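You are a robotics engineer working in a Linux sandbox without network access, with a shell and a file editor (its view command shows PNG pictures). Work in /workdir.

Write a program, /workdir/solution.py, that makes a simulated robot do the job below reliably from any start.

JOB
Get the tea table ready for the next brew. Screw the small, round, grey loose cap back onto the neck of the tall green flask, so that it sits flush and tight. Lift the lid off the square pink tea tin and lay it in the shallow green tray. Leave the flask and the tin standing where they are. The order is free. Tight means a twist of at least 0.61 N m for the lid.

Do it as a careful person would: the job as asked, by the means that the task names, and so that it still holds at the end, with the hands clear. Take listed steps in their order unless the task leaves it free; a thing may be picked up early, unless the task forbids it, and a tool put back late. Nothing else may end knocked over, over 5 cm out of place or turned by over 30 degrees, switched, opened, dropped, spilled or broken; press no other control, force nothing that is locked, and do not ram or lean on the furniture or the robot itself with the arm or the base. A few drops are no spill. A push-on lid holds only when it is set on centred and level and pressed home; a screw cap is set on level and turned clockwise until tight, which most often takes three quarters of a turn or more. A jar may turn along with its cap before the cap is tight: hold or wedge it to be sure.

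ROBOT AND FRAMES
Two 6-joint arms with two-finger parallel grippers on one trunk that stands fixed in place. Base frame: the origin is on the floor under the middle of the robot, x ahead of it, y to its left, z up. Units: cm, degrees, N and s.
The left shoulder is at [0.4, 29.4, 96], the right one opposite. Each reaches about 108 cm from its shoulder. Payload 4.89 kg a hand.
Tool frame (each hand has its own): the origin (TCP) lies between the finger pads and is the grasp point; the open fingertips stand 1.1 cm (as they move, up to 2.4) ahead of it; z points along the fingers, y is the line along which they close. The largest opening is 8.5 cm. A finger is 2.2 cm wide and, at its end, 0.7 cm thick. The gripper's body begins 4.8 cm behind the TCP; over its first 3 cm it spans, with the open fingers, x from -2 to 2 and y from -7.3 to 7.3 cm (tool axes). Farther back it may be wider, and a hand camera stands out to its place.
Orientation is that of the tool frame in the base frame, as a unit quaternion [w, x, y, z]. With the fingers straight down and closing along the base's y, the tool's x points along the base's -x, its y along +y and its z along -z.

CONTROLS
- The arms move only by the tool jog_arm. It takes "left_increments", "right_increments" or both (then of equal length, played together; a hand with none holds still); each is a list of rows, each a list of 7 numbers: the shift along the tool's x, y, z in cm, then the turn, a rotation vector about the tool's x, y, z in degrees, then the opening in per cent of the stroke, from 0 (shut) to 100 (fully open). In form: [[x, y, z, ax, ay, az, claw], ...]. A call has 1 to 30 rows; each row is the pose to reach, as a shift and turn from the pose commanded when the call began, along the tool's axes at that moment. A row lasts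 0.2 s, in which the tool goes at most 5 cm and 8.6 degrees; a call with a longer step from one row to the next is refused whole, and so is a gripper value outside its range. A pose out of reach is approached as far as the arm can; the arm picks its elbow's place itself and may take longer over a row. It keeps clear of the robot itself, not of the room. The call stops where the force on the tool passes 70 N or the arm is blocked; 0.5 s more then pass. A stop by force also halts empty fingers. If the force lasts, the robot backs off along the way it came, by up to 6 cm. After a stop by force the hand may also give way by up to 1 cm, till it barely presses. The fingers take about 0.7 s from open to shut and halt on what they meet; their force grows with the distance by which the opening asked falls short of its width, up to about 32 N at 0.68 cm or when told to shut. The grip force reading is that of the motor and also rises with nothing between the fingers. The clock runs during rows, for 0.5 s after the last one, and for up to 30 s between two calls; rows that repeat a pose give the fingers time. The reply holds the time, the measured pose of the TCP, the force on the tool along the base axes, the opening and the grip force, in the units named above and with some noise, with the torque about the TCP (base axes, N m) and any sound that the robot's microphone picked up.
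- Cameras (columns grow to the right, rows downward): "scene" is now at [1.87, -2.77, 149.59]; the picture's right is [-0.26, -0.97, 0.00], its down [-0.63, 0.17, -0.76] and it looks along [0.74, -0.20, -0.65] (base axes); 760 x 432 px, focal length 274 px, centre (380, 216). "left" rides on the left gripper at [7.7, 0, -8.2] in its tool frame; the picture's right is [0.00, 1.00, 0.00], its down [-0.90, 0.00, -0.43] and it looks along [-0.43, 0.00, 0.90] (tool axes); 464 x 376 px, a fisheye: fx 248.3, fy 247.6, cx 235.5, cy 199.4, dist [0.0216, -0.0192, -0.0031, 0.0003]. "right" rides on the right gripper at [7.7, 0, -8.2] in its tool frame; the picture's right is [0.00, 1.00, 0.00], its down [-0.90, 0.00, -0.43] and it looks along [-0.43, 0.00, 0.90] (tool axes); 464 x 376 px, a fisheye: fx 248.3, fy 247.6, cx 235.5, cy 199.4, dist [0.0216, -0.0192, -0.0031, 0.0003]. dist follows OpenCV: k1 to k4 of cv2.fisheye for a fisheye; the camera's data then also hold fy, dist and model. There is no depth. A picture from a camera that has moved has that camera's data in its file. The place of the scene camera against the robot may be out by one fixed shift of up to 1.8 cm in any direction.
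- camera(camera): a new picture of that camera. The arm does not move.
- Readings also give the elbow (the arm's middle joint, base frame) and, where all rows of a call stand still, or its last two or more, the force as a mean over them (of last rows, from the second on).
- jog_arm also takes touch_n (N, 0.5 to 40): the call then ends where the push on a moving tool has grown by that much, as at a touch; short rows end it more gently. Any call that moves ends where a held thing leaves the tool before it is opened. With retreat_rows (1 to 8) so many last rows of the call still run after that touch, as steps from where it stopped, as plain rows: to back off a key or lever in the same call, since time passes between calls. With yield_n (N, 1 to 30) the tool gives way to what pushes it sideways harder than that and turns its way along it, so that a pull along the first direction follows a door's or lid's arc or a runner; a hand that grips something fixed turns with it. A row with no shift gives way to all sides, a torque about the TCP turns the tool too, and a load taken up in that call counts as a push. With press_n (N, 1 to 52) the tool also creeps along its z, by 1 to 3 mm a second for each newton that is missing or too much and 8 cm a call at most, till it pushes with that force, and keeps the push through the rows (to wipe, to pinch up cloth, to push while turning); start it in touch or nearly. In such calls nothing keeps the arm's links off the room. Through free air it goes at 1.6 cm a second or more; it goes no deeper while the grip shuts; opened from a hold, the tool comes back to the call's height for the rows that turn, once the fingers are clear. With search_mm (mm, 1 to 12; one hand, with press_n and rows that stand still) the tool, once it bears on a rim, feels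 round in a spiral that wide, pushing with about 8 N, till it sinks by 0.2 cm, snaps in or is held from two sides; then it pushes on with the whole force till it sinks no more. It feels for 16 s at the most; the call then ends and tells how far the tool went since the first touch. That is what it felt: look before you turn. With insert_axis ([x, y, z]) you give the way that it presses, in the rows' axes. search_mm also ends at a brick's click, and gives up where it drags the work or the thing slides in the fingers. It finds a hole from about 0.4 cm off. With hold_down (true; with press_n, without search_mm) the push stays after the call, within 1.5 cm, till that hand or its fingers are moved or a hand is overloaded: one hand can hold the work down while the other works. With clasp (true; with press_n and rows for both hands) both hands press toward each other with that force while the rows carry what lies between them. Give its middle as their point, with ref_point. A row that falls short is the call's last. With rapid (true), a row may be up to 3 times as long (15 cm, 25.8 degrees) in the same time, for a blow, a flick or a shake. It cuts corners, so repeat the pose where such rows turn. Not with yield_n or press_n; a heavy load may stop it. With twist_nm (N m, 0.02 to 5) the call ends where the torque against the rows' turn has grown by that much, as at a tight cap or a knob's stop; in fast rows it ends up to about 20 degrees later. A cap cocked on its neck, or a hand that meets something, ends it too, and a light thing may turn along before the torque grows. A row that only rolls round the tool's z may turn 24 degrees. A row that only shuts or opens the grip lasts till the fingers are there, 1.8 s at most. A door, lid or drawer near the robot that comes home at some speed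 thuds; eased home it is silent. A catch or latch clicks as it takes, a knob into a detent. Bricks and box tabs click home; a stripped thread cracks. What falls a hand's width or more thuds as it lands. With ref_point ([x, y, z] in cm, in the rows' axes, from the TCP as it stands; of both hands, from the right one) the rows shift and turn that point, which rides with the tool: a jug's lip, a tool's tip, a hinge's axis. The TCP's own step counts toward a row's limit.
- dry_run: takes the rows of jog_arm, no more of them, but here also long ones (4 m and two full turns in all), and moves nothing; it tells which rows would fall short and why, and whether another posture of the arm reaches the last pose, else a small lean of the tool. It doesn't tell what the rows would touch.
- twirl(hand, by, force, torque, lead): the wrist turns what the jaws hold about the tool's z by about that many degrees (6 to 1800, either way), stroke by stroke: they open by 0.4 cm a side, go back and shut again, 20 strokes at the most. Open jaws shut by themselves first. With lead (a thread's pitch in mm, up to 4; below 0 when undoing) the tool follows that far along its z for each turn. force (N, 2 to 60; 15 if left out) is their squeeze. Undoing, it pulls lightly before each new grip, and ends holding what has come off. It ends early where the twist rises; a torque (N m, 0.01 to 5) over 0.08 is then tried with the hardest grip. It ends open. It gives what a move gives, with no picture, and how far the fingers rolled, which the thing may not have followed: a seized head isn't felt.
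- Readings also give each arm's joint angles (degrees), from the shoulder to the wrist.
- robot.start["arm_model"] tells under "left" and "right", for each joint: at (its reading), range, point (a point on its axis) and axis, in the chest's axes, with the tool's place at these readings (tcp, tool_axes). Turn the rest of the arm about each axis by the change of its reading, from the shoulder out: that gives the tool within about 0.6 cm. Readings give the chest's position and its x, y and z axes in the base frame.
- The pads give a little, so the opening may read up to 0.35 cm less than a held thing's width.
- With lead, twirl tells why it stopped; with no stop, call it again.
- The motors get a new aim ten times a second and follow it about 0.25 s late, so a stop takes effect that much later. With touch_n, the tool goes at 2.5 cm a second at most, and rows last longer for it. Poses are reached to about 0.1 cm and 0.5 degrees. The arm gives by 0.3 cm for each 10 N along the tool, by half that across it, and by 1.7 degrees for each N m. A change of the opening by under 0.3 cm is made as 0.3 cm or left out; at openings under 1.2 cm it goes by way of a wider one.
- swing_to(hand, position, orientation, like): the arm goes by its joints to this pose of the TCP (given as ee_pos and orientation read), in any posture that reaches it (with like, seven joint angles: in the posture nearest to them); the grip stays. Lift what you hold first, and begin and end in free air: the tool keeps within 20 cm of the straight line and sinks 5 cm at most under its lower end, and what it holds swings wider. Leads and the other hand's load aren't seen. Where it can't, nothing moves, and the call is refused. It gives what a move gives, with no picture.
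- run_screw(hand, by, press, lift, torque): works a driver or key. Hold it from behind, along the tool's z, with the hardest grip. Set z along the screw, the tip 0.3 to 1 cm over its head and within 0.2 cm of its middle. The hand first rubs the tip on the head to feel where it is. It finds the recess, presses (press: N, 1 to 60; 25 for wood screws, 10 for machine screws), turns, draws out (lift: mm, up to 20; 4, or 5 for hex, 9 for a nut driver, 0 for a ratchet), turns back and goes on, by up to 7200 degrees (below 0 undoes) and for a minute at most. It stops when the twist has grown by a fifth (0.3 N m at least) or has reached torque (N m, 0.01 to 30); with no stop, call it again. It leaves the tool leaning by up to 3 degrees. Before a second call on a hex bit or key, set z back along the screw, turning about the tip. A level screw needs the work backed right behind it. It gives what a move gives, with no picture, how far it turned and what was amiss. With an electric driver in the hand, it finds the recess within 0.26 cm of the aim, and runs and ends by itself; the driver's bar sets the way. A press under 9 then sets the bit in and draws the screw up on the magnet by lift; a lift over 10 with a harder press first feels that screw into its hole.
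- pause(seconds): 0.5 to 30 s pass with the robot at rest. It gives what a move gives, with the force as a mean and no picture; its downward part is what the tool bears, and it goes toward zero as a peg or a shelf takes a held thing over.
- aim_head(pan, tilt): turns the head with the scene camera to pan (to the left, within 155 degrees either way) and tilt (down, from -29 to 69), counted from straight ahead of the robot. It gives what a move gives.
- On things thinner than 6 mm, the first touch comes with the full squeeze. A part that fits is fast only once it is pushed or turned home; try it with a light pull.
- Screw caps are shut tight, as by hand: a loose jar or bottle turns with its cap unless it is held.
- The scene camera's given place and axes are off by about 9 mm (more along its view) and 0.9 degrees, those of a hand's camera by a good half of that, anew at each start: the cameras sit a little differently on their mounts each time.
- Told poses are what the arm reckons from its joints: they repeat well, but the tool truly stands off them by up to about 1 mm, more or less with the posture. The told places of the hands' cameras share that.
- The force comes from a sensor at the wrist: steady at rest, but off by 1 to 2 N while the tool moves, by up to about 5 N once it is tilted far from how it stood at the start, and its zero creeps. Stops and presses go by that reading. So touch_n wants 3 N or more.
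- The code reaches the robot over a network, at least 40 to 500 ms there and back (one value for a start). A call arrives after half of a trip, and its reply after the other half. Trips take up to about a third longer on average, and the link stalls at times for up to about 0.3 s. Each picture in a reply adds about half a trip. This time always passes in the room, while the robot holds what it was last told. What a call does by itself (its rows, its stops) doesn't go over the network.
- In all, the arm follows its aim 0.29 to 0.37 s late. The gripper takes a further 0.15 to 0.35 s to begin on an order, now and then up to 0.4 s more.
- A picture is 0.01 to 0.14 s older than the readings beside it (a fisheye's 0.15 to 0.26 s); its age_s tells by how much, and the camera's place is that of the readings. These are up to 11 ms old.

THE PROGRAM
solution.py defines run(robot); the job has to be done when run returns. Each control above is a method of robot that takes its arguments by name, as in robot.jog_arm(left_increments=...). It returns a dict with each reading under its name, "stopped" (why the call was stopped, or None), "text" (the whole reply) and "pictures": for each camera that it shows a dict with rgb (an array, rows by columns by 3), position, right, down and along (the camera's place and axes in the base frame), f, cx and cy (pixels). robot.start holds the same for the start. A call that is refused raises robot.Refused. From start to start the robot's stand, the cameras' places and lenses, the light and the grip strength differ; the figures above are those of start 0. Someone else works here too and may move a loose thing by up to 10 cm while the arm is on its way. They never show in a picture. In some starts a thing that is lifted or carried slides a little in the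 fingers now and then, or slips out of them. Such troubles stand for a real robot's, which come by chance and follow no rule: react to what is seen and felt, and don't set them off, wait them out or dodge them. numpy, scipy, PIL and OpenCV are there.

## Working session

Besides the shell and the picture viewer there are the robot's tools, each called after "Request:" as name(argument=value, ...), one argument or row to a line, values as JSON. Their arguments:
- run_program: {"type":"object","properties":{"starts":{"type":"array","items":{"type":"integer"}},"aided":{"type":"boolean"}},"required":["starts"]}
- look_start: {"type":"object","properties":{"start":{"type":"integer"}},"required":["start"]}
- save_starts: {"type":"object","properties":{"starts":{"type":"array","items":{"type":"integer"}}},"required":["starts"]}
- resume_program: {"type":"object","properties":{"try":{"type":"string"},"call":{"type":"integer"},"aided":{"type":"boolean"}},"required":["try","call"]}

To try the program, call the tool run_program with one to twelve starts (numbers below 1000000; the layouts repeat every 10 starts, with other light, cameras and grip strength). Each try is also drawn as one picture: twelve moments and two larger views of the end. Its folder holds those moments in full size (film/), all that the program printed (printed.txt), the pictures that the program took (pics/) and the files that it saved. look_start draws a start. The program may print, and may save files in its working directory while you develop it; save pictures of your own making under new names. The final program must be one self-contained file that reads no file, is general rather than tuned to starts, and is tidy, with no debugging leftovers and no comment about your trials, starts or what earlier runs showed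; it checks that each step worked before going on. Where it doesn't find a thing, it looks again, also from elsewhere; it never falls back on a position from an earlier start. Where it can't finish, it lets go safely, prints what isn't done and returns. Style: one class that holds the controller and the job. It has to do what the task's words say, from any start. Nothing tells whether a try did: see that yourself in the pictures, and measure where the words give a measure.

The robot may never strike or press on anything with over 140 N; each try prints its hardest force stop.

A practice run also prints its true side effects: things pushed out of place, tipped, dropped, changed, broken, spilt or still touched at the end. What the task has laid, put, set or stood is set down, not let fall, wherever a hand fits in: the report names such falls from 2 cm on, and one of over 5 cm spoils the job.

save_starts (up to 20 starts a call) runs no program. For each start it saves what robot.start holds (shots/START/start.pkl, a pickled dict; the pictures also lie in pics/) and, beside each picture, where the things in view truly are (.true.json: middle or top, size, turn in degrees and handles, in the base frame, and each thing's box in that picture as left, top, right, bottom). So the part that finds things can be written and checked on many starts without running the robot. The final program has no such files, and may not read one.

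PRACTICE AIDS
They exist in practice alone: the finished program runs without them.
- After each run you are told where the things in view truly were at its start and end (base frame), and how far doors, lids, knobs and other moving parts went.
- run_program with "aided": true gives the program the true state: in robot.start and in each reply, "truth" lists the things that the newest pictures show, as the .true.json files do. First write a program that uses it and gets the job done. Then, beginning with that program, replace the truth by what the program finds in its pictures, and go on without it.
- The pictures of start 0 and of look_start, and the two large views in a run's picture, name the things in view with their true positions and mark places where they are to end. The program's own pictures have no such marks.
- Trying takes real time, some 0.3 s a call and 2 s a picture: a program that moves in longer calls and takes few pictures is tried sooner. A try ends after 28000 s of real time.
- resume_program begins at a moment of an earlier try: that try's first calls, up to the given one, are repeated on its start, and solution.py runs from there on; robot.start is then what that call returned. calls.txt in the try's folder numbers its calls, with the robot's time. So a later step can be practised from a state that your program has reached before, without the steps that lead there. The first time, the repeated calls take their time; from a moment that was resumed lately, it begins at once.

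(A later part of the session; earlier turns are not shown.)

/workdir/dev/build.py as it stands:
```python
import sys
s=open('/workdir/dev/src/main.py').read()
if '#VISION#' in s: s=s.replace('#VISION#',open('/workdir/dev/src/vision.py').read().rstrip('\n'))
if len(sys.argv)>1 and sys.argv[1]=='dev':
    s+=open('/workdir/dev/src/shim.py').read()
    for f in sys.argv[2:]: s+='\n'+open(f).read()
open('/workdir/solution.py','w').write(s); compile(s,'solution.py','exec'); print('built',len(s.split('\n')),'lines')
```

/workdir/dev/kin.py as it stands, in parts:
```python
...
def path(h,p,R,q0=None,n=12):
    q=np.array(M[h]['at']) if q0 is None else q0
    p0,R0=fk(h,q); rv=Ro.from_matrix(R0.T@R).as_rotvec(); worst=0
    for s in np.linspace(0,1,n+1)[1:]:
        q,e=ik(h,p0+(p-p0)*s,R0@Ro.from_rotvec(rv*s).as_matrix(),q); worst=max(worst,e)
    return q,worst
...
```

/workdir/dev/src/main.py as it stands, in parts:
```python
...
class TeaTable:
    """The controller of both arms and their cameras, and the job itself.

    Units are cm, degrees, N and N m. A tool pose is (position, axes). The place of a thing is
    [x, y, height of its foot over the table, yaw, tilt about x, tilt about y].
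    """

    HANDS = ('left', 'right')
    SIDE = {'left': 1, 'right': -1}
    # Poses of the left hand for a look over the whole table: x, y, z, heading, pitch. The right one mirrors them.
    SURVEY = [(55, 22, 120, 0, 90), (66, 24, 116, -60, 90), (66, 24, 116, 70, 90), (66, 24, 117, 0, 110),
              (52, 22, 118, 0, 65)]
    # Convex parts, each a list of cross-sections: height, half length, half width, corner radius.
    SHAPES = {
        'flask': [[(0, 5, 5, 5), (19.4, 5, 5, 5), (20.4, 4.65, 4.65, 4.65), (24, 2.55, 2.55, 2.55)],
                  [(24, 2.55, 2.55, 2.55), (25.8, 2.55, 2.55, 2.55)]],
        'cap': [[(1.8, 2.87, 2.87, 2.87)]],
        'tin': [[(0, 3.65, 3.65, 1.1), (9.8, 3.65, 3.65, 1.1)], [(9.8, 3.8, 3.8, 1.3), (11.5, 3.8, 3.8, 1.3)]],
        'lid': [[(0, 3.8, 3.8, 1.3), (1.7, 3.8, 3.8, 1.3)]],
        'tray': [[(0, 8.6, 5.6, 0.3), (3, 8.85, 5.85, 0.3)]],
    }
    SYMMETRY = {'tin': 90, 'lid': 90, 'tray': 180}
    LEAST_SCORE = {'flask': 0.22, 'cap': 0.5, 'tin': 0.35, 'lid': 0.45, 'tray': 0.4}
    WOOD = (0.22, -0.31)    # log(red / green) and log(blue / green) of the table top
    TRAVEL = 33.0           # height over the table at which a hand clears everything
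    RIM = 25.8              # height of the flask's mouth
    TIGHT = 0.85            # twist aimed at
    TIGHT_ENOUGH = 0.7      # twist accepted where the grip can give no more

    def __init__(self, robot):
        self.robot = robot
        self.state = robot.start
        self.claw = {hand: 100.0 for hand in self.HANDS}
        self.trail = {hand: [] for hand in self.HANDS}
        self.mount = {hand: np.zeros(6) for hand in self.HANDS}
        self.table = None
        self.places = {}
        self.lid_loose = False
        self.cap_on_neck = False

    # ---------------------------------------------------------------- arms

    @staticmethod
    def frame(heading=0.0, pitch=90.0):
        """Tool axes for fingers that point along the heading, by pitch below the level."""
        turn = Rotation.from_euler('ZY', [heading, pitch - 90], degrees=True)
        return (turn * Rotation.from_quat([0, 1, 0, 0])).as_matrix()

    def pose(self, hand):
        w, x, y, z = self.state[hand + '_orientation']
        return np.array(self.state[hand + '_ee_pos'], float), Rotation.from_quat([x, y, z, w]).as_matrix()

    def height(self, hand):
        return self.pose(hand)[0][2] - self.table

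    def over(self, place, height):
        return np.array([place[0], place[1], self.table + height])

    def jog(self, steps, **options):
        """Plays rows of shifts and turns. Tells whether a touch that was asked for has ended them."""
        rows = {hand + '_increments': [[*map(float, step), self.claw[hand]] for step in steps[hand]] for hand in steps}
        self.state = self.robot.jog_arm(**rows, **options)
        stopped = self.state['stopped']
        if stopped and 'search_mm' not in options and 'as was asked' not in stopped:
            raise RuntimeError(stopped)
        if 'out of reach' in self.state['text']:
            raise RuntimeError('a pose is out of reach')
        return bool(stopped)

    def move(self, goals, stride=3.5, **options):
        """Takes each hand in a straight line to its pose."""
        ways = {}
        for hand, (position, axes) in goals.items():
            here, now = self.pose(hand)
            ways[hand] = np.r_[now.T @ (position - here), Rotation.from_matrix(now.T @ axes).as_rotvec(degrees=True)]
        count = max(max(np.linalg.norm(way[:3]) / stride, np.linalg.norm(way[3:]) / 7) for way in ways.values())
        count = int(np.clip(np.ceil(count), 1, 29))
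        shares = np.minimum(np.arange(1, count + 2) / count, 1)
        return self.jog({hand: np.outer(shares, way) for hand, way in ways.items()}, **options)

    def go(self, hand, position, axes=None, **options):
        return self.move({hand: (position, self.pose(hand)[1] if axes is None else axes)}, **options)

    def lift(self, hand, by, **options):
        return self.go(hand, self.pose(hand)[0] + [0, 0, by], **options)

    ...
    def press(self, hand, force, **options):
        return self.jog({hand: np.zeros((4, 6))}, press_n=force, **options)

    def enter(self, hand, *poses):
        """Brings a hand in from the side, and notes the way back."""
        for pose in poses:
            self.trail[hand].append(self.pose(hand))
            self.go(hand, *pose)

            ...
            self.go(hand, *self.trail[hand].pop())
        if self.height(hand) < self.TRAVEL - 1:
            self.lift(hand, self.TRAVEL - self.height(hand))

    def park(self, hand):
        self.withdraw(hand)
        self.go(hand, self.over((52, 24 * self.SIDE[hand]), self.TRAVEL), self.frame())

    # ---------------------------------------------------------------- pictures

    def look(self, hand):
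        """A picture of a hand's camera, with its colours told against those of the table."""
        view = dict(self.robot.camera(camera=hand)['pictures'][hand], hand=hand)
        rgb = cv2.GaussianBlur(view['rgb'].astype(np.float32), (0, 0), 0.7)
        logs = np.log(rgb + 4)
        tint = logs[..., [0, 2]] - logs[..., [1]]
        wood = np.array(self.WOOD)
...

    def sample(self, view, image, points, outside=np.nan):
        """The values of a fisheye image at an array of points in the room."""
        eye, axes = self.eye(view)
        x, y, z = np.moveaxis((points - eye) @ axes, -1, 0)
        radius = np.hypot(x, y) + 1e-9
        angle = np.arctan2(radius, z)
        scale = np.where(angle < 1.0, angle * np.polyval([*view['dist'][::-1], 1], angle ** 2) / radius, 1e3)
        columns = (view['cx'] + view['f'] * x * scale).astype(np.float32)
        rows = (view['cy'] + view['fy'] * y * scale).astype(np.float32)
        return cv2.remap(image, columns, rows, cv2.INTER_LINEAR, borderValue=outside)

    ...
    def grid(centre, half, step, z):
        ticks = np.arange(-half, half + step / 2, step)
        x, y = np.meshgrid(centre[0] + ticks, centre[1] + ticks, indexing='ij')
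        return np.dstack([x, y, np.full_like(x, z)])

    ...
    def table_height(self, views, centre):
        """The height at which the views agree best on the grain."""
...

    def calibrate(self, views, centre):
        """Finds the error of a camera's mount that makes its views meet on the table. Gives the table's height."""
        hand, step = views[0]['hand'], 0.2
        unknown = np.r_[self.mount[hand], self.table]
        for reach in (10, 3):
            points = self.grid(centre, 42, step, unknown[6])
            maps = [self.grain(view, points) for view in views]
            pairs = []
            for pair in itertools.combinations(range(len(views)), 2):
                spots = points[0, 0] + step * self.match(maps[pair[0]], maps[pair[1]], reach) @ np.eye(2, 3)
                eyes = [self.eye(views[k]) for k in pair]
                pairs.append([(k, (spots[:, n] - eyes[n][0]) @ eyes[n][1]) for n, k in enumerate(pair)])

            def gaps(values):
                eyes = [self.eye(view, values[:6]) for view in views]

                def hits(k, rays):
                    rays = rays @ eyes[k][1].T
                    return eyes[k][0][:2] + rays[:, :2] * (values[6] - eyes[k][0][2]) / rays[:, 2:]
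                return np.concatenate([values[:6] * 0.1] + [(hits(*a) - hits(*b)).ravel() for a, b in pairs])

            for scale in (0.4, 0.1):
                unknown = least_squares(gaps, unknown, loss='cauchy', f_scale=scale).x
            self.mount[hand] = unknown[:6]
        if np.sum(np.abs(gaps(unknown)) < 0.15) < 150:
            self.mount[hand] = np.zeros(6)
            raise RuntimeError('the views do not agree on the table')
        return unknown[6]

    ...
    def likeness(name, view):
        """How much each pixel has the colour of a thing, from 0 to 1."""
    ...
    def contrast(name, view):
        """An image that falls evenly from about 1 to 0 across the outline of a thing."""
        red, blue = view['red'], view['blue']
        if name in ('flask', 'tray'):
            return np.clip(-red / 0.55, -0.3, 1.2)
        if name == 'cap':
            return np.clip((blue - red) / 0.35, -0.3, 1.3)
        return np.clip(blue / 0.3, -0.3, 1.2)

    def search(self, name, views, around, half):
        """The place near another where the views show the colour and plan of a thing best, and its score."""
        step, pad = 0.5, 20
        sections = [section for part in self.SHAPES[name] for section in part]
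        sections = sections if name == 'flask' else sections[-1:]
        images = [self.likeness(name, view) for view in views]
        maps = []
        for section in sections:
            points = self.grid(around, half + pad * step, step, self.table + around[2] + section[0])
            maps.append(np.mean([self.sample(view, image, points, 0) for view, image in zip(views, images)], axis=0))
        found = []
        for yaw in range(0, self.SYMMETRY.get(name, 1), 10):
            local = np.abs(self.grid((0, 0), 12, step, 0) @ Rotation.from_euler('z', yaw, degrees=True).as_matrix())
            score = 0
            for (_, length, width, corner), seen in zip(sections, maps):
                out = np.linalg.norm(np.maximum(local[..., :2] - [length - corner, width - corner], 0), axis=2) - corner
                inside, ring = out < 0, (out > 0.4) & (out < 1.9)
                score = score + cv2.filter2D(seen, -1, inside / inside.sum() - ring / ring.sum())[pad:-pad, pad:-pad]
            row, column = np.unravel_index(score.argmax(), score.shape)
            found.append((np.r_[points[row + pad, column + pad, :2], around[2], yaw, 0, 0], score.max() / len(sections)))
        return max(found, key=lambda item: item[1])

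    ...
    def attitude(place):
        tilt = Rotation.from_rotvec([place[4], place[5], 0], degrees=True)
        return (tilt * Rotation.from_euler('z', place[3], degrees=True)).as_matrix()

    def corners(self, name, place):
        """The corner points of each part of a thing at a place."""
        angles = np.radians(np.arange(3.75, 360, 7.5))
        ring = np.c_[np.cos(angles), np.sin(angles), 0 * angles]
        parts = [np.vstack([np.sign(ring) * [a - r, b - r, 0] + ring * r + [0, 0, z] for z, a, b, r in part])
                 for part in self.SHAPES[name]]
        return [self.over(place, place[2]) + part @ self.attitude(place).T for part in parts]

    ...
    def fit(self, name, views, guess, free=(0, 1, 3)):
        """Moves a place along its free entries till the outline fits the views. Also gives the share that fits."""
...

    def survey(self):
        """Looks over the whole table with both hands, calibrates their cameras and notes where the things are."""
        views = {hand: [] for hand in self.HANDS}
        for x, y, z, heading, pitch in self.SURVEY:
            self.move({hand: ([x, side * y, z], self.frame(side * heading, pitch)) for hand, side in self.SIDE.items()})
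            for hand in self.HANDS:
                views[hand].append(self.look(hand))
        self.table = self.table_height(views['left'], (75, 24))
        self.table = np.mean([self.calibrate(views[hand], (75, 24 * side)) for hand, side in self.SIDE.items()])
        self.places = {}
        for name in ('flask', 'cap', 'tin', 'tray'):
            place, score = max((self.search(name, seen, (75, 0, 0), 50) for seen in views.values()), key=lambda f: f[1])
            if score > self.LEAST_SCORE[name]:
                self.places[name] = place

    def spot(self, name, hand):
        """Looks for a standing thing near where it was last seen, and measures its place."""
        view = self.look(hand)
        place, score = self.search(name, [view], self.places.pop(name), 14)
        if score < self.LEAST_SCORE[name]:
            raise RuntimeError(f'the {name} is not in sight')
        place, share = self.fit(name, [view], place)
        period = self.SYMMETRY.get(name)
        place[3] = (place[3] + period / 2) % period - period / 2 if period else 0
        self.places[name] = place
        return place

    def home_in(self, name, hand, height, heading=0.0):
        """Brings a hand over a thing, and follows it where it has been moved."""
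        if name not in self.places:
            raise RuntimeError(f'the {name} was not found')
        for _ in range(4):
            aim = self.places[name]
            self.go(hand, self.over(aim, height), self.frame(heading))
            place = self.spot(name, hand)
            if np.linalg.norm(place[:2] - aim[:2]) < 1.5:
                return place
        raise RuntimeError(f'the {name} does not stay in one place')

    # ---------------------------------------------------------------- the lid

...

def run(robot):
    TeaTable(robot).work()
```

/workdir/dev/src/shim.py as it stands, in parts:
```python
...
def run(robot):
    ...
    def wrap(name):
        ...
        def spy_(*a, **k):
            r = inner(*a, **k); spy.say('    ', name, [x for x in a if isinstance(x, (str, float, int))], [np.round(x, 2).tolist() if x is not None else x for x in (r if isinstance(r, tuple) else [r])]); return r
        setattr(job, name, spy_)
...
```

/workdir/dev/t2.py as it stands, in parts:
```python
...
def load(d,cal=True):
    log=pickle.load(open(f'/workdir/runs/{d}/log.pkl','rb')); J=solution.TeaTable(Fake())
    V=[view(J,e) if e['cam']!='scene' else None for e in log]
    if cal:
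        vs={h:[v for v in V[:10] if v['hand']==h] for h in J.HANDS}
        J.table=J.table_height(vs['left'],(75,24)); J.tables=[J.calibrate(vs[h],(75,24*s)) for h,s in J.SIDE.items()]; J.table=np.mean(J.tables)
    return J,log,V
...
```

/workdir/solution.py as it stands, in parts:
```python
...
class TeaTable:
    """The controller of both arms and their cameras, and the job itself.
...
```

View /workdir/m.png

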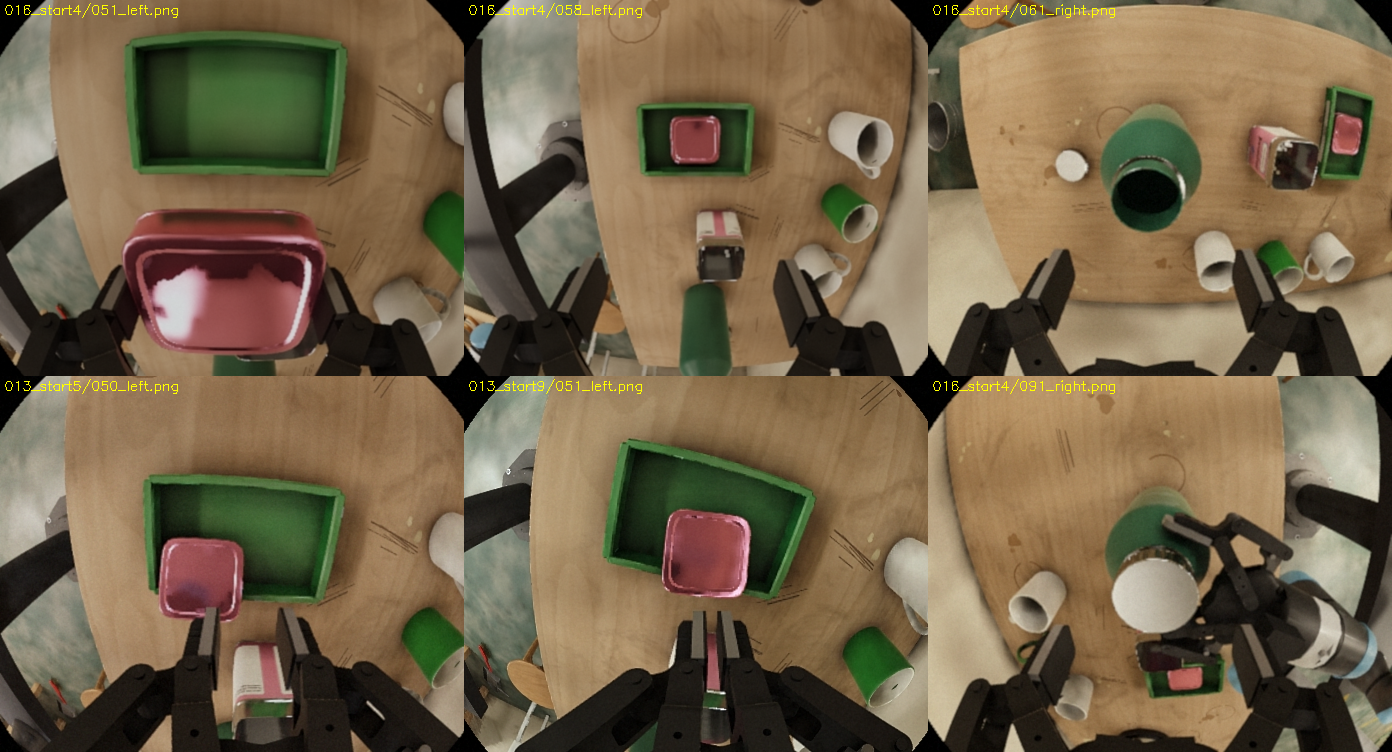

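```bash
cd /workdir && cp dev/src/main.py dev/src/main_v16.py && python - <<'EOF'
s=open('dev/src/main.py').read()
def rep(a,b,cnt=1):
    global s
    assert s.count(a)==cnt,(a,s.count(a))
    s=s.replace(a,b)
def between(a,b,new):
    global s
    i=s.index(a); j=s.index(b,i)
    s=s[:i]+new+s[j:]

between("    HANDS = ('left', 'right')\n","    # ---------------------------------------------------------------- arms", '''    SIDE = {'left': 1, 'right': -1}
    # Poses of the left hand for a look over the whole table: x, y, z, heading, pitch. The right one mirrors them.
    SURVEY = [(55, 22, 120, 0, 90), (66, 24, 116, -60, 90), (66, 24, 116, 70, 90), (66, 24, 117, 0, 110),
              (52, 22, 118, 0, 65)]
    SURVEY_SHIFTS = [(0, 0), (-2, 12), (4, -5), (-8, 6)]
    # Balls that cover an open hand: x, y, z in the tool frame, and radius.
    BALLS = np.array([(x, side * y, z, radius) for side in (1, -1) for x, y, z, radius in [
        (0.7, 4.6, 0, 0.45), (-0.7, 4.6, 0, 0.45), (0, 5, -3, 1.6), (0, 5.3, -6.3, 2.5), (8.2, 0.5, -9.8, 3),
        (-1.3, 0, -11, 4.5), (0, 0, -17, 4.5), (0, 0, -24, 6.5)]])
    # Convex parts, each a list of cross-sections: height, half length, half width, corner radius.
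    SHAPES = {
        'flask': [[(0, 5, 5, 5), (19.4, 5, 5, 5), (20.4, 4.65, 4.65, 4.65), (24, 2.55, 2.55, 2.55)],
                  [(24, 2.55, 2.55, 2.55), (25.8, 2.55, 2.55, 2.55)]],
        'cap': [[(1.8, 2.87, 2.87, 2.87)]],
        'tin': [[(0, 3.65, 3.65, 1.1), (9.8, 3.65, 3.65, 1.1)], [(9.8, 3.8, 3.8, 1.3), (11.5, 3.8, 3.8, 1.3)]],
        'lid': [[(0, 3.8, 3.8, 1.3), (1.7, 3.8, 3.8, 1.3)]],
        'tray': [[(0, 8.6, 5.6, 0.3), (3, 8.85, 5.85, 0.3)]],
    }
    SYMMETRY = {'tin': 90, 'lid': 90, 'tray': 180}
    LEAST_SCORE = {'flask': 0.2, 'cap': 0.6, 'tin': 0.35, 'lid': 0.45, 'tray': 0.4}
    LEAST_SHARE = {'flask': 0.35, 'cap': 0.75, 'tin': 0.7, 'lid': 0.6, 'tray': 0.45}
    LID_FEET = (0.2, 2, 10.5)   # a loose lid lies flat, on the rim of the tray or on the tin
    WOOD = (0.22, -0.31)        # log(red / green) and log(blue / green) of the table top
    TRAVEL = 33.0               # height over the table at which a hand clears everything
    RIM = 25.8                  # height of the flask's mouth
    TIGHT = 0.9                 # twist aimed at
    TIGHT_ENOUGH = 0.72         # twist accepted where the grip can give no more
    ATTEMPTS = 6

    def __init__(self, robot):
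        self.robot = robot
        self.state = robot.start
        self.base = {hand: np.array(robot.start['arm_model'][hand]['point'][0][:2]) for hand in self.SIDE}
        self.claw = {hand: 100.0 for hand in self.SIDE}
        self.entered = {hand: [] for hand in self.SIDE}
        self.carried = {hand: [] for hand in self.SIDE}
        self.mount = {hand: np.zeros(6) for hand in self.SIDE}
        self.shifts = itertools.cycle(self.SURVEY_SHIFTS)
        self.table = None
        self.places = {}
        self.free_force = 0.0
        self.lid_loose = False
        self.cap_fetched = False

''')

between("    def enter(self, hand, *poses):","    # ---------------------------------------------------------------- pictures", '''    def in_reach(self, hand, position, axes):
        """The position, drawn toward the arm's base as far as the arm needs to reach it."""
        wrist = position - 24 * axes[:, 2]
        out = wrist[:2] - self.base[hand]
        limit = 9.5 + np.sqrt(81.7 ** 2 - (wrist[2] - self.state['chest position'][2]) ** 2)
        return position - np.r_[out, 0] * max(1 - limit / np.linalg.norm(out), 0)

    def fly(self, hand, place, axes):
        """Takes a hand over a place at the travel height, or as near as it reaches."""
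        self.go(hand, self.in_reach(hand, self.over(place, self.TRAVEL), axes), axes)

    def descend(self, hand, position, axes):
        """Turns a hand at the travel height, and brings it down along its fingers."""
        if not self.clear(hand, position, axes):
            raise RuntimeError(f'the {hand} hand has no room')
        self.fly(hand, position + axes[:, 2] / axes[2, 2] * (self.table + self.TRAVEL - position[2]), axes)
        self.go(hand, position, axes)

    def enter(self, hand, position, axes, **options):
        """A move of an open hand that comes in from the side, noted for the way back."""
        self.entered[hand].append(self.pose(hand))
        return self.go(hand, position, axes, **options)

    def carry(self, hand, position, axes=None, **options):
        """A move of a hand with a load, noted so that the load can be put back."""
        self.carried[hand].append(self.pose(hand))
        touched = self.go(hand, position, axes, **options)
        if self.state[hand + '_gripper_width'] < 4:
            raise RuntimeError(f'the {hand} hand has lost its load')
        return touched

    def release(self, hand):
        self.carried[hand].clear()
        if self.claw[hand] < 100:
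            self.grip(hand, 100)

    def withdraw(self, hand):
        """Puts back what a hand still carries, opens it and takes it up to the travel height the way it came."""
        while self.carried[hand] and self.grip(hand, 0) > 4:
            self.go(hand, *self.carried[hand].pop(), touch_n=6)
        self.release(hand)
        while self.entered[hand]:
            self.go(hand, *self.entered[hand].pop())
        if self.height(hand) < self.TRAVEL - 1:
            self.lift(hand, 3)
            self.fly(hand, *self.pose(hand))

    def park(self, hand):
        self.withdraw(hand)
        self.fly(hand, (52, 24 * self.SIDE[hand]), self.frame())

    def clear(self, hand, position, axes):
        """Whether an open hand and its wrist stay off the table, the flask, the tin and the walls of the tray."""
        wrist = position - 24 * axes[:, 2]
        back = np.r_[self.base[hand] - wrist[:2], 0]
        balls = np.vstack([position + self.BALLS[:, :3] @ axes.T, wrist + 10 * back / np.linalg.norm(back)])
        gaps = [balls[:, 2] - self.table]
        for name in self.places.keys() & {'flask', 'tin', 'tray'}:
            local = (balls - self.over(self.places[name], 0)) @ self.attitude(self.places[name])
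            for part in self.SHAPES[name]:
                top, *plan = np.max(part, axis=0)
                aside = self.outside(local, *plan)
                aside = np.abs(aside + 0.35) - 0.35 if name == 'tray' else aside
                gaps.append(np.hypot(np.maximum(aside, 0), np.maximum(local[:, 2] - top, 0)))
        return np.all(np.array(gaps) > np.r_[self.BALLS[:, 3], 7])

    def choose_grip(self, hand, place, middle, period):
        """The turn and pitch, against the axes of a thing, of the plainest grip that has room. None without one."""
        for pitch in (90, 76, 104, 64, 116):
            for turn in sorted(range(-180, 181, period), key=abs):
                axes = self.attitude(place) @ self.frame(turn, pitch)
                if abs(place[3] + turn) <= 150 and axes[2, 2] < -0.75 and self.clear(hand, middle, axes):
                    return turn, pitch
        return None

''')
rep("    def sample(self, view, image, points, outside=np.nan):","    def sample(self, view, image, points, unseen=np.nan):")
rep("borderValue=outside)","borderValue=unseen)")
rep("""    def calibrate(self, views, centre):
        \"\"\"Finds the error of a camera's mount that makes its views meet on the table. Gives the table's height.\"\"\"
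        hand, step = views[0]['hand'], 0.2
        unknown = np.r_[self.mount[hand], self.table]
""","""    def calibrate(self, views, centre, table):
        \"\"\"Finds the error of a camera's mount that makes its views meet on the table. Gives the table's height.\"\"\"
        hand, step = views[0]['hand'], 0.2
        unknown = np.r_[self.mount[hand], table]
""")
rep("""            return np.clip((blue - red) / 0.35, -0.3, 1.3)
""","""            return np.clip(np.min([(blue - red) / 0.35, (red + 0.6) / 0.25, (view['light'] - 3.9) / 0.6], axis=0), -0.3, 1.3)
""")
between("    def search(self, name, views, around, half):","    @staticmethod\n    def attitude", '''    @staticmethod
    def outside(points, length, width, corner):
        """How far points lie outside a rounded rectangle; below 0 within it."""
        beyond = np.abs(points[..., :2]) - [length - corner, width - corner]
        return np.linalg.norm(np.maximum(beyond, 0), axis=-1) + np.minimum(beyond.max(axis=-1), 0) - corner

    def search(self, name, views, around, half, feet=(0,)):
        """The place near another where the views show the colour and plan of a thing best, and its score."""
        step, pad = 0.5, 20
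        sections = [section for part in self.SHAPES[name] for section in part]
        sections = sections if name == 'flask' else sections[-1:]
        images = [self.likeness(name, view) for view in views]
        found = []
        for foot in feet:
            maps = []
            for section in sections:
                points = self.grid(around, half + pad * step, step, self.table + foot + section[0])
                seen = np.array([self.sample(view, image, points) for view, image in zip(views, images)])
                maps.append(np.nansum(seen, axis=0) / np.maximum(np.isfinite(seen).sum(axis=0), 0.6 * len(views)))
            for yaw in range(0, self.SYMMETRY.get(name, 1), 10):
                local = self.grid((0, 0), 12, step, 0) @ Rotation.from_euler('z', yaw, degrees=True).as_matrix()
                score = 0
                for section, seen in zip(sections, maps):
                    out = self.outside(local, *section[1:])
                    inside, ring = out < 0, (out > 0.4) & (out < 1.9)
                    score += cv2.filter2D(seen, -1, inside / inside.sum() - ring / ring.sum())[pad:-pad, pad:-pad]
                row, column = np.unravel_index(score.argmax(), score.shape)
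                found.append((np.r_[points[row + pad, column + pad, :2], foot, yaw, 0, 0], score.max() / len(maps)))
        return max(found, key=lambda item: item[1])

''')
between("    def survey(self):","def run(robot):", '''    def survey(self):
        """Looks over the whole table with both hands, from new viewpoints each time, for the things without a place."""
        views = {hand: [] for hand in self.SIDE}
        ahead, aside = next(self.shifts)
        for x, y, z, heading, pitch in self.SURVEY:
            self.move({hand: ([x + ahead, side * (y + aside), z], self.frame(side * heading, pitch))
                       for hand, side in self.SIDE.items()})
            for hand in self.SIDE:
                views[hand].append(self.look(hand))
        if self.table is None:
            rough = self.table_height(views['left'], (75, 24))
            self.table = np.mean([self.calibrate(views[hand], (75, 24 * side), rough) for hand, side in self.SIDE.items()])
        for name in self.SHAPES:
            if name not in self.places and (name != 'lid' or self.lid_loose):
                feet = self.LID_FEET if name == 'lid' else (0,)
                place, score = max((self.search(name, seen, (75, 0), 55, feet) for seen in views.values()),
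                                   key=lambda item: item[1])
                if score > self.LEAST_SCORE[name]:
                    self.places[name] = place

    def locate(self, *names):
        if not self.places.keys() >= set(names):
            self.survey()
        for name in names:
            if name not in self.places:
                raise RuntimeError(f'the {name} is not to be found')

    def measure(self, name, views, feet=(0,), free=(0, 1, 3)):
        """Measures the place of a thing near where it was last seen. A thing that is not there loses its place."""
        guess, score = self.search(name, views, self.places.pop(name), 14, feet)
        place, share = self.fit(name, views, guess, free) if score > self.LEAST_SCORE[name] else (guess, 0)
        if share < self.LEAST_SHARE[name]:
            raise RuntimeError(f'the {name} is not in sight')
        period = self.SYMMETRY.get(name)
        place[3] = (place[3] + period / 2) % period - period / 2 if period else 0
        self.places[name] = place
        return place

    def hover(self, name, hand):
        self.fly(hand, self.places[name], self.frame())
        return self.measure(name, [self.look(hand)])

    def confirm(self, name, hand):
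        """Measures a thing again just before a hand takes it."""
        before = self.places[name]
        place = self.measure(name, [self.look(hand)])
        if np.linalg.norm(place[:2] - before[:2]) > 1:
            raise RuntimeError(f'the {name} has been moved')
        return place

    # ---------------------------------------------------------------- the lid

    def take_lid(self, middle, axes):
        """Grips the lid, which is nearly as wide as the jaws open. A finger that lands on it shows by its lever."""
        for _ in range(6):
            self.go('left', middle - 3 * axes[:, 2], axes)
            self.go('left', middle - 2.6 * axes[:, 2], axes)
            self.go('left', middle + 0.3 * axes[:, 2], axes, stride=0.3, touch_n=4)
            if (middle - self.pose('left')[0]) @ axes[:, 2] < 1.1:
                break
            self.press('left', 6)
            middle = middle - np.sign(np.dot(self.state['left_torque'], axes[:, 0])) * 0.18 * axes[:, 1]
            self.go('left', self.pose('left')[0] - 1.5 * axes[:, 2])
        else:
            raise RuntimeError('the fingers do not get round the lid')
        if not 7.8 < self.grip('left', 0) < 8.4:
            raise RuntimeError('the grip missed the lid')

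    def pull_lid(self):
        """Pulls the gripped lid off while the right hand holds the tin."""
        tin = self.places['tin']
        axes, ahead = self.frame(tin[3], 33), self.frame(tin[3], 0)[:, 2]
        hold = self.over(tin, 5.7) - 1.8 * ahead
        for position in (self.over((52, -22), 22), hold - 20 * ahead + [0, 0, 12], hold - 9 * ahead):
            self.enter('right', position, axes)
        if self.enter('right', hold, axes, touch_n=6) or not 7.0 < self.grip('right', 0) < 7.7:
            raise RuntimeError('the grip missed the tin')
        self.lid_loose = True
        for by, stride in ((1.5, 0.25), (2.5, 1)):
            self.carry('left', self.pose('left')[0] + [0, 0, by], stride=stride)
        if self.state['left_force'][2] < -10:
            raise RuntimeError('the lid does not come off')
        self.withdraw('right')

    def open_tin(self):
        tin = self.hover('tin', 'left')
        self.descend('left', self.over(tin, 15.5), self.frame(tin[3]))
        tin = self.confirm('tin', 'left')
        self.take_lid(self.over(tin, 10.7), self.frame(tin[3]))
        self.pull_lid()

    def find_lid(self):
        """Measures the place and tilt of the loose lid from three sides."""
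        self.locate('lid')
        views = []
        for heading in (-90, 0, 90):
            self.fly('left', self.places['lid'], self.frame(heading))
            views.append(self.look('left'))
        self.fly('left', self.places['lid'], self.frame())
        return self.measure('lid', views, self.LID_FEET, free=range(6))

    def in_tray(self, lid):
        tray = self.places['tray']
        local = (self.corners('lid', lid)[0] - self.over(tray, 0)) @ self.attitude(tray)
        return np.all(np.abs(local) < [8.6, 5.6, 3.6])

    def recover_lid(self):
        """Takes up a lid that has got away, and lays it in the tray."""
        lid = self.find_lid()
        middle = self.corners('lid', lid)[0].mean(axis=0)
        grip = self.choose_grip('left', lid, middle + [0, 0, 0.3], 90)
        if not grip:
            return
        axes = self.attitude(lid) @ self.frame(*grip)
        self.descend('left', middle - 3 * axes[:, 2], axes)
        self.take_lid(middle, axes)
        if lid[2] > 8:
            self.pull_lid()
        else:
            self.carry('left', self.pose('left')[0] - 4 * axes[:, 2], stride=1)
            self.carry('left', self.pose('left')[0] + axes[:, 2] / axes[2, 2] * (15 - self.height('left')))
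        self.set_lid_down(grip[1])

    def set_lid_down(self, pitch=90):
        """Looks at the tray past the lid in the hand, and lowers the lid into it till it touches."""
        self.places.pop('lid', None)
        tray = self.places['tray']
        axes = self.frame(tray[3] - 90)
        self.carry('left', self.over(tray, 15) - 7 * axes[:, 0], axes)
        tray = self.measure('tray', [self.look('left')])
        for height in (15, 6):
            self.carry('left', self.over(tray, height), self.frame(tray[3] - 90, pitch))
        if not self.carry('left', self.over(tray, 0.6), stride=0.3, touch_n=4) or self.height('left') > 3.2:
            raise RuntimeError('the lid does not reach the floor of the tray')
        self.release('left')
        self.places['lid'] = tray
        self.withdraw('left')

    def lay_lid(self):
        self.locate('tray', 'tin')
        self.hover('tray', 'left')
        if self.lid_loose:
            self.recover_lid()
        else:
            self.open_tin()
            self.set_lid_down()
        if not self.in_tray(self.find_lid()):
            raise RuntimeError('the lid does not lie flat in the tray')

    # ---------------------------------------------------------------- the cap

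    def bear_down(self, force):
        """Has the left hand press the flask onto the table."""
        for _ in range(4):
            missing = self.free_force + force - self.state['left_force'][2]
            if abs(missing) < 3:
                break
            self.lift('left', -np.clip(0.04 * missing, -0.6, 0.6))

    def approach_flask(self, height):
        """Brings the open left hand round the flask from the side. Gives the pose where it is."""
        flask, axes = self.places['flask'], self.frame(-30, 0)
        self.enter('left', self.over(flask, self.TRAVEL) - 20 * axes[:, 2], axes)
        self.enter('left', self.over(flask, height) - 10 * axes[:, 2], axes)
        self.free_force = self.state['left_force'][2]
        return axes

    def hold_flask(self):
        """Takes the flask by its shoulder with the left hand, while the right one looks on."""
        self.hover('flask', 'right')
        axes = self.approach_flask(22)
        flask = self.confirm('flask', 'right')
        if self.enter('left', self.over(flask, 22), axes, touch_n=5) or not 6.8 < self.grip('left', 80) < 8.0:
            raise RuntimeError('the grip missed the flask')
        self.bear_down(12)
        self.measure('flask', [self.look('right')])

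    def take_cap(self, cap, axes):
        position = self.over(cap, cap[2] + 0.9 + 1.1 * abs(axes[2, 0])) - 1.45 * axes[:, 2]
        self.go('right', position - 2.7 * axes[:, 2], axes)
        if self.go('right', position, axes, touch_n=5) or not 5.4 < self.grip('right', 0) < 6.0:
            raise RuntimeError('the grip missed the cap')

    def fetch_cap(self):
        """Takes the cap from the table and lowers it onto the neck till it touches."""
        cap = self.hover('cap', 'right')
        grip = self.choose_grip('right', cap, self.over(cap, 2.35), 30)
        if not grip:
            raise RuntimeError('there is no room to grip the cap')
        axes = self.frame(*grip)
        self.descend('right', self.over(cap, 2.35) - 5.6 * axes[:, 2], axes)
        self.take_cap(self.confirm('cap', 'right'), axes)
        held = self.pose('right')[0] - self.over(self.places.pop('cap'), 0)
        self.cap_fetched = True
        flask = self.places['flask']
        self.carry('right', self.in_reach('right', self.over(cap, self.RIM + 2.2) + held, axes))
        for height in (self.RIM + 2.2, self.RIM + 1.2):
            self.carry('right', self.over(flask, height) + held, axes)
        if not self.carry('right', self.over(flask, self.RIM - 4) + held, stride=0.3, touch_n=4):
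            raise RuntimeError('the cap does not meet the neck')

    def inspect_cap(self):
        """Lets go of the cap and looks at it on the flask. Gives its place and how it lies."""
        flask = self.places['flask']
        self.release('right')
        self.lift('right', self.RIM + 6 - self.height('right'))
        self.go('right', self.over(flask, self.RIM + 6), self.frame())
        view = self.look('right')
        guess, score = self.search('cap', [view], flask, 2, (self.RIM - 1.1, self.RIM))
        if score < 0.35:
            self.cap_fetched = False
            raise RuntimeError('the cap is not on the flask')
        cap, share = self.fit('cap', [view], guess, free=(0, 1, 2))
        face = self.sample(view, view['light'], self.grid(cap, 1.7, 0.2, self.table + cap[2] + 1.8))
        if share > self.LEAST_SHARE['cap'] and face.std() > 0.2:
            return cap, 'upside down'
        if share < self.LEAST_SHARE['cap'] or cap[2] > self.RIM - 0.55:
            return cap, 'crooked'
        return cap, 'seated'

    def turn_cap_over(self, cap):
        """Has the left hand turn over a cap that lies upside down on the neck."""
        self.park('right')
        self.withdraw('left')
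        axes = self.approach_flask(self.RIM + 1.1)
        middle = self.over(cap, self.RIM + 1.1)
        if self.go('left', middle, axes, touch_n=5) or not 5.4 < self.grip('left', 0) < 6.0:
            raise RuntimeError('the grip missed the cap')
        rolled = axes @ Rotation.from_euler('z', 174, degrees=True).as_matrix()
        self.carry('left', middle + [0, 0, 5])
        self.carry('left', middle + [0, 0, 5], rolled)
        self.carry('left', self.over(self.places['flask'], self.RIM + 0.7), stride=0.3, touch_n=4)
        self.release('left')
        self.go('left', middle - 10 * axes[:, 2])
        self.withdraw('left')

    def tighten(self, cap):
        """Turns the cap clockwise for one stroke of the wrist, or till it is tight. Gives the greatest twist."""
        self.grip('left', 0)
        self.bear_down(24)
        self.take_cap(cap, self.frame(158))
        zero, twist, left = self.state['right_torque'][2], 0.0, 300
        while twist < self.TIGHT and left > 0:
            turn = 15 if twist < 0.2 else 4
            self.jog({'right': np.outer([0.5, 1], [0, 0, 0, 0, 0, turn])}, press_n=12)
            twist = max(twist, self.state['right_torque'][2] - zero)
            left = left - turn if twist < 0.2 else min(left - turn, 32)
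        return twist

    def screw_cap(self):
        self.locate('flask', *([] if self.cap_fetched else ['cap']))
        self.hold_flask()
        if not self.cap_fetched:
            self.fetch_cap()
        twist = 0.0
        for heading in (0, 90) * 4:
            cap, lie = self.inspect_cap()
            if lie == 'upside down':
                self.turn_cap_over(cap)
                self.hold_flask()
            elif lie == 'crooked':
                self.take_cap(np.r_[self.places['flask'][:2], self.RIM - 1.1], self.frame(heading))
                self.press('right', 8, search_mm=6)
                twist = 0.0
            elif twist < self.TIGHT_ENOUGH:
                twist = self.tighten(cap)
            elif cap[2] < self.RIM - 0.9:
                self.bear_down(5)
                return
        raise RuntimeError('the cap does not come to sit flush and tight')

    # ---------------------------------------------------------------- the whole job

    def attempt(self, step, *arguments):
        """Runs a step. Tells whether it worked, and prints why where it did not."""
        try:
            step(*arguments)
        except (RuntimeError, ValueError, self.robot.Refused) as trouble:
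            print('Trouble:', trouble)
            return False
        return True

    def work(self):
        """Does both parts. After a trouble the hands let go, and the part is taken up again from what is seen."""
        pending = {'laying the lid in the tray': self.lay_lid, 'screwing the cap on tight': self.screw_cap}
        for _ in range(self.ATTEMPTS):
            for name, part in list(pending.items()):
                if self.attempt(part):
                    del pending[name]
                if self.table is not None:
                    for hand in ('right', 'left'):
                        self.attempt(self.park, hand)
        print('Not done: ' + ' and '.join(pending) if pending else 'The lid lies in the tray and the cap is tight.')


''')
open('dev/src/main.py','w').write(s)
EOF
python dev/build.py dev; python - <<'EOF'
import pickle
s=pickle.load(open('/workdir/shots/0/start.pkl','rb')) if __import__('os').path.exists('/workdir/shots/0/start.pkl') else None
print(s.keys()); print(s['arm_model']['left']['point'][0], s['chest position'])
import glob
l=pickle.load(open('/workdir/runs/016_start4/log.pkl','rb')); print(l[-1]['read'].keys())
EOF
grep -n "HANDS" dev/src/main.py dev/*.py | head
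```

```text
built 781 lines
dict_keys(['stopped', 'text', 'time_s', 'left_ee_pos', 'left_orientation', 'left_force', 'left_torque', 'left_gripper_width', 'left_grip_force', 'left_joint angles', 'left_elbow', 'right_ee_pos', 'right_orientation', 'right_force', 'right_torque', 'right_gripper_width', 'right_grip_force', 'right_joint angles', 'right_elbow', 'chest position', 'chest axes', 'head pan, tilt', 'pictures', 'arm_model'])
[6.0, 42.0, 0.0] [0.0, 0.01, 96.0]
dict_keys(['stopped', 'text', 'time_s', 'left_ee_pos', 'left_orientation', 'left_force', 'left_torque', 'left_gripper_width', 'left_grip_force', 'left_joint angles', 'left_elbow', 'right_ee_pos', 'right_orientation', 'right_force', 'right_torque', 'right_gripper_width', 'right_grip_force', 'right_joint angles', 'right_elbow', "right joints allow a turn about the tool's z of", 'chest position', 'chest axes', 'head pan, tilt'])
dev/t2.py:14:        vs={h:[v for v in V[:10] if v['hand']==h] for h in J.HANDS}
```

```bash
cd /workdir && cat > dev/t4.py <<'EOF'
import sys,pickle,time,numpy as np
sys.path.insert(0,'/workdir')
import solution
np.set_printoptions(precision=2,suppress=True,linewidth=200,floatmode='fixed',sign=' ')
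START=pickle.load(open('/workdir/shots/0/start.pkl','rb'))
class Fake:
    start=START; Refused=Exception
    def camera(s,camera): return {'pictures':{camera:s.pic}}
def view(J,e):
    J.robot.pic=e['pic']; return J.look(e['cam'])
def load(d):
    log=pickle.load(open(f'/workdir/runs/{d}/log.pkl','rb')); J=solution.TeaTable(Fake())
    V=[view(J,e) for e in log]
    vs={h:[v for v in V[:10] if v['hand']==h] for h in J.SIDE}
    r=J.table_height(vs['left'],(75,24)); J.table=np.mean([J.calibrate(vs[h],(75,24*s),r) for h,s in J.SIDE.items()])
    return J,log,V,vs
if __name__=='__main__':
    for d in sys.argv[1:]:
        J,log,V,vs=load(d); print(d,J.table)
        for n in J.SHAPES:
            t=time.time(); r=[J.search(n,v,(75,0),55,J.LID_FEET if n=='lid' else (0,)) for v in vs.values()]
            print('  ',n,*[f'{p[:4]} {s:.2f}' for p,s in r],f'{time.time()-t:.1f}s')
EOF
python dev/t4.py 016_start4 016_start12 016_start17 016_start20
```

```text
016_start4 79.85951976105338
   flask [ 70.00 -10.50   0.00   0.00] 0.43 [70.50 -9.50  0.00  0.00] 0.38 0.6s
   cap [ 93.00  29.00   0.00   0.00] 0.54 [ 75.00 -25.00   0.00   0.00] 0.98 0.1s
   tin [ 72.00  10.00   0.00   0.00] 0.69 [ 72.00  10.00   0.00   0.00] 0.64 0.3s
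   lid [ 71.50  10.50  10.50   0.00] 0.71 [ 71.50   9.00  10.50   0.00] 0.65 0.9s
   tray [ 67.50  27.00   0.00   0.00] 0.95 [ 67.50  26.50   0.00   0.00] 0.71 0.5s
016_start12 80.03039288845693
   flask [ 75.00 -10.00   0.00   0.00] 0.45 [75.50 -9.50  0.00  0.00] 0.39 0.6s
   cap [ 96.00   2.50   0.00   0.00] 0.58 [ 80.00 -25.00   0.00   0.00] 0.88 0.1s
   tin [ 76.50  10.50   0.00   0.00] 0.72 [ 77.00  10.00   0.00   0.00] 0.67 0.3s
   lid [ 76.00  10.50  10.50   0.00] 0.72 [ 76.50   9.00  10.50   0.00] 0.68 0.8s
   tray [ 72.50  27.00   0.00   0.00] 0.92 [ 72.50  26.50   0.00   0.00] 0.84 0.5s
016_start17 79.87825229581718
   flask [ 70.00 -10.50   0.00   0.00] 0.34 [70.50 -9.50  0.00  0.00] 0.38 0.6s
   cap [ 91.50   2.50   0.00   0.00] 0.57 [ 74.50 -25.00   0.00   0.00] 0.96 0.1s
   tin [ 71.50  10.50   0.00   0.00] 0.69 [ 71.50   9.50   0.00   0.00] 0.65 0.3s
   lid [ 71.50  10.50  10.50   0.00] 0.70 [ 71.00   8.50  10.50   0.00] 0.65 0.8s
   tray [ 67.50  27.00   0.00   0.00] 0.95 [ 67.50  26.00   0.00   0.00] 0.77 0.5s
016_start20 79.99525937897124
   flask [ 75.00 -15.50   0.00   0.00] 0.37 [ 76.00 -14.50   0.00   0.00] 0.43 0.5s
   cap [ 75.00   5.50   0.00   0.00] 0.61 [ 80.00 -30.00   0.00   0.00] 0.95 0.1s
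   tin [ 76.50   5.00   0.00   0.00] 0.59 [ 76.50   4.50   0.00   0.00] 0.62 0.3s
   lid [ 76.00   5.50  10.50   0.00] 0.62 [ 76.00   4.00  10.50   0.00] 0.63 0.8s
   tray [ 72.50  22.00   0.00   0.00] 0.94 [ 72.50  21.00   0.00   0.00] 0.85 0.6s
```

```bash
cd /workdir && sed -i "s/'flask': 0.2, 'cap': 0.6, /'flask': 0.2, 'cap': 0.65, /" dev/src/main.py && sed -i "s/^WATCH = .*/WATCH = ('search', 'fit', 'calibrate', 'inspect_cap', 'tighten', 'choose_grip', 'in_tray')/; s/\[np.round(x, 2).tolist() if x is not None else x for x/[np.round(x, 2).tolist() if x is not None and not isinstance(x, (str, bool, np.bool_)) else x for x/" dev/src/shim.py && python dev/build.py dev
```

```text
built 781 lines
```

Request:
run_program(
  starts=[4,5,9],
  aided=true,
)

```text
start 4: the program ran to its end; ended at 635 s after 317 calls; force stops 0; side effects: none; picture: runs/019_start4/film.png
truly, at the start (base frame, cm): tea flask middle [70.0, -10.0, 92.9], turned 0.0 degrees; tea tin middle [72.0, 10.0, 85.6], turned 0.0 degrees
truly, at the end (base frame, cm): tea flask middle [70.0, -10.1, 92.9], turned 0.0 degrees; tea tin middle [72.0, 9.9, 85.6], turned 0.0 degrees; lid middle [70.0, -10.1, 105.3], turned 100.0 degrees; lid middle [68.6, 27.0, 81.3], turned -90.0 degrees; kit tray middle [68.7, 26.9, 81.5], turned 0.0 degrees
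truly, parts that move: kettle lid turns from 0 (shut) to 82 (open) degrees: -0 at the start, -0 to -0 on the way, -0 at the end; kettle switch turns from 0 (shut) to 14 (open) degrees: 0 at the start, 0 to 0 on the way, 0 at the end; first aid drawer slides from 0 (shut) to 312 (open) mm: 0 at the start, 0 to 0 on the way, 0 at the end; tea drawer slides from 0 (shut) to 312 (open) mm: 0 at the start, 0 to 0 on the way, 0 at the end
Trouble: the lid does not lie flat in the tray
Trouble: the lid does not reach the floor of the tray
Trouble: the fingers do not get round the lid
Trouble: stopped in row 6 (left hand): the held thing left the tool; the commanded pose is now the measured one
Trouble: stopped in row 4 (left hand): the held thing left the tool; the commanded pose is now the measured one
The lid lies in the tray and the cap is tight.

start 5: the program ran to its end; ended at 219 s after 120 calls; force stops 0; side effects: none; picture: runs/019_start5/film.png
truly, at the start (base frame, cm): tea flask middle [75.0, -10.0, 92.9], turned 0.0 degrees; tea tin middle [77.0, 10.0, 85.6], turned 0.0 degrees; lid middle [77.0, 10.0, 90.7], turned 0.0 degrees
truly, at the end (base frame, cm): tea flask middle [75.0, -10.0, 92.9], turned 0.0 degrees; tea tin middle [77.0, 10.0, 85.6], turned 0.0 degrees; lid middle [75.0, -10.0, 105.3], turned 100.0 degrees; lid middle [73.0, 26.9, 81.3], turned -90.0 degrees; kit tray middle [73.0, 27.0, 81.5], turned 0.0 degrees
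truly, parts that move: kettle lid turns from 0 (shut) to 82 (open) degrees: -0 at the start, -0 to -0 on the way, -0 at the end; kettle switch turns from 0 (shut) to 14 (open) degrees: 0 at the start, 0 to 0 on the way, 0 at the end; first aid drawer slides from 0 (shut) to 312 (open) mm: 0 at the start, 0 to 0 on the way, 0 at the end; tea drawer slides from 0 (shut) to 312 (open) mm: 0 at the start, 0 to 0 on the way, 0 at the end
The lid lies in the tray and the cap is tight.

start 9: the program ran to its end; ended at 211 s after 120 calls; force stops 0; side effects: none; picture: runs/019_start9/film.png
truly, at the start (base frame, cm): tea flask middle [75.0, -15.0, 92.9], turned 0.0 degrees; tea tin middle [77.0, 5.0, 85.6], turned 0.0 degrees
truly, at the end (base frame, cm): tea flask middle [75.0, -15.0, 92.9], turned 0.0 degrees; tea tin middle [77.0, 5.2, 85.6], turned 0.0 degrees; lid middle [75.0, -15.0, 105.3], turned 100.0 degrees; lid middle [73.1, 22.1, 81.3], turned -90.0 degrees; kit tray middle [73.0, 22.0, 81.5], turned 0.0 degrees
truly, parts that move: kettle lid turns from 0 (shut) to 82 (open) degrees: -0 at the start, -0 to -0 on the way, -0 at the end; kettle switch turns from 0 (shut) to 14 (open) degrees: 0 at the start, 0 to 0 on the way, 0 at the end; first aid drawer slides from 0 (shut) to 312 (open) mm: 0 at the start, 0 to 0 on the way, 0 at the end; tea drawer slides from 0 (shut) to 312 (open) mm: 0 at the start, 0 to 0 on the way, 0 at the end
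The lid lies in the tray and the cap is tight.
```

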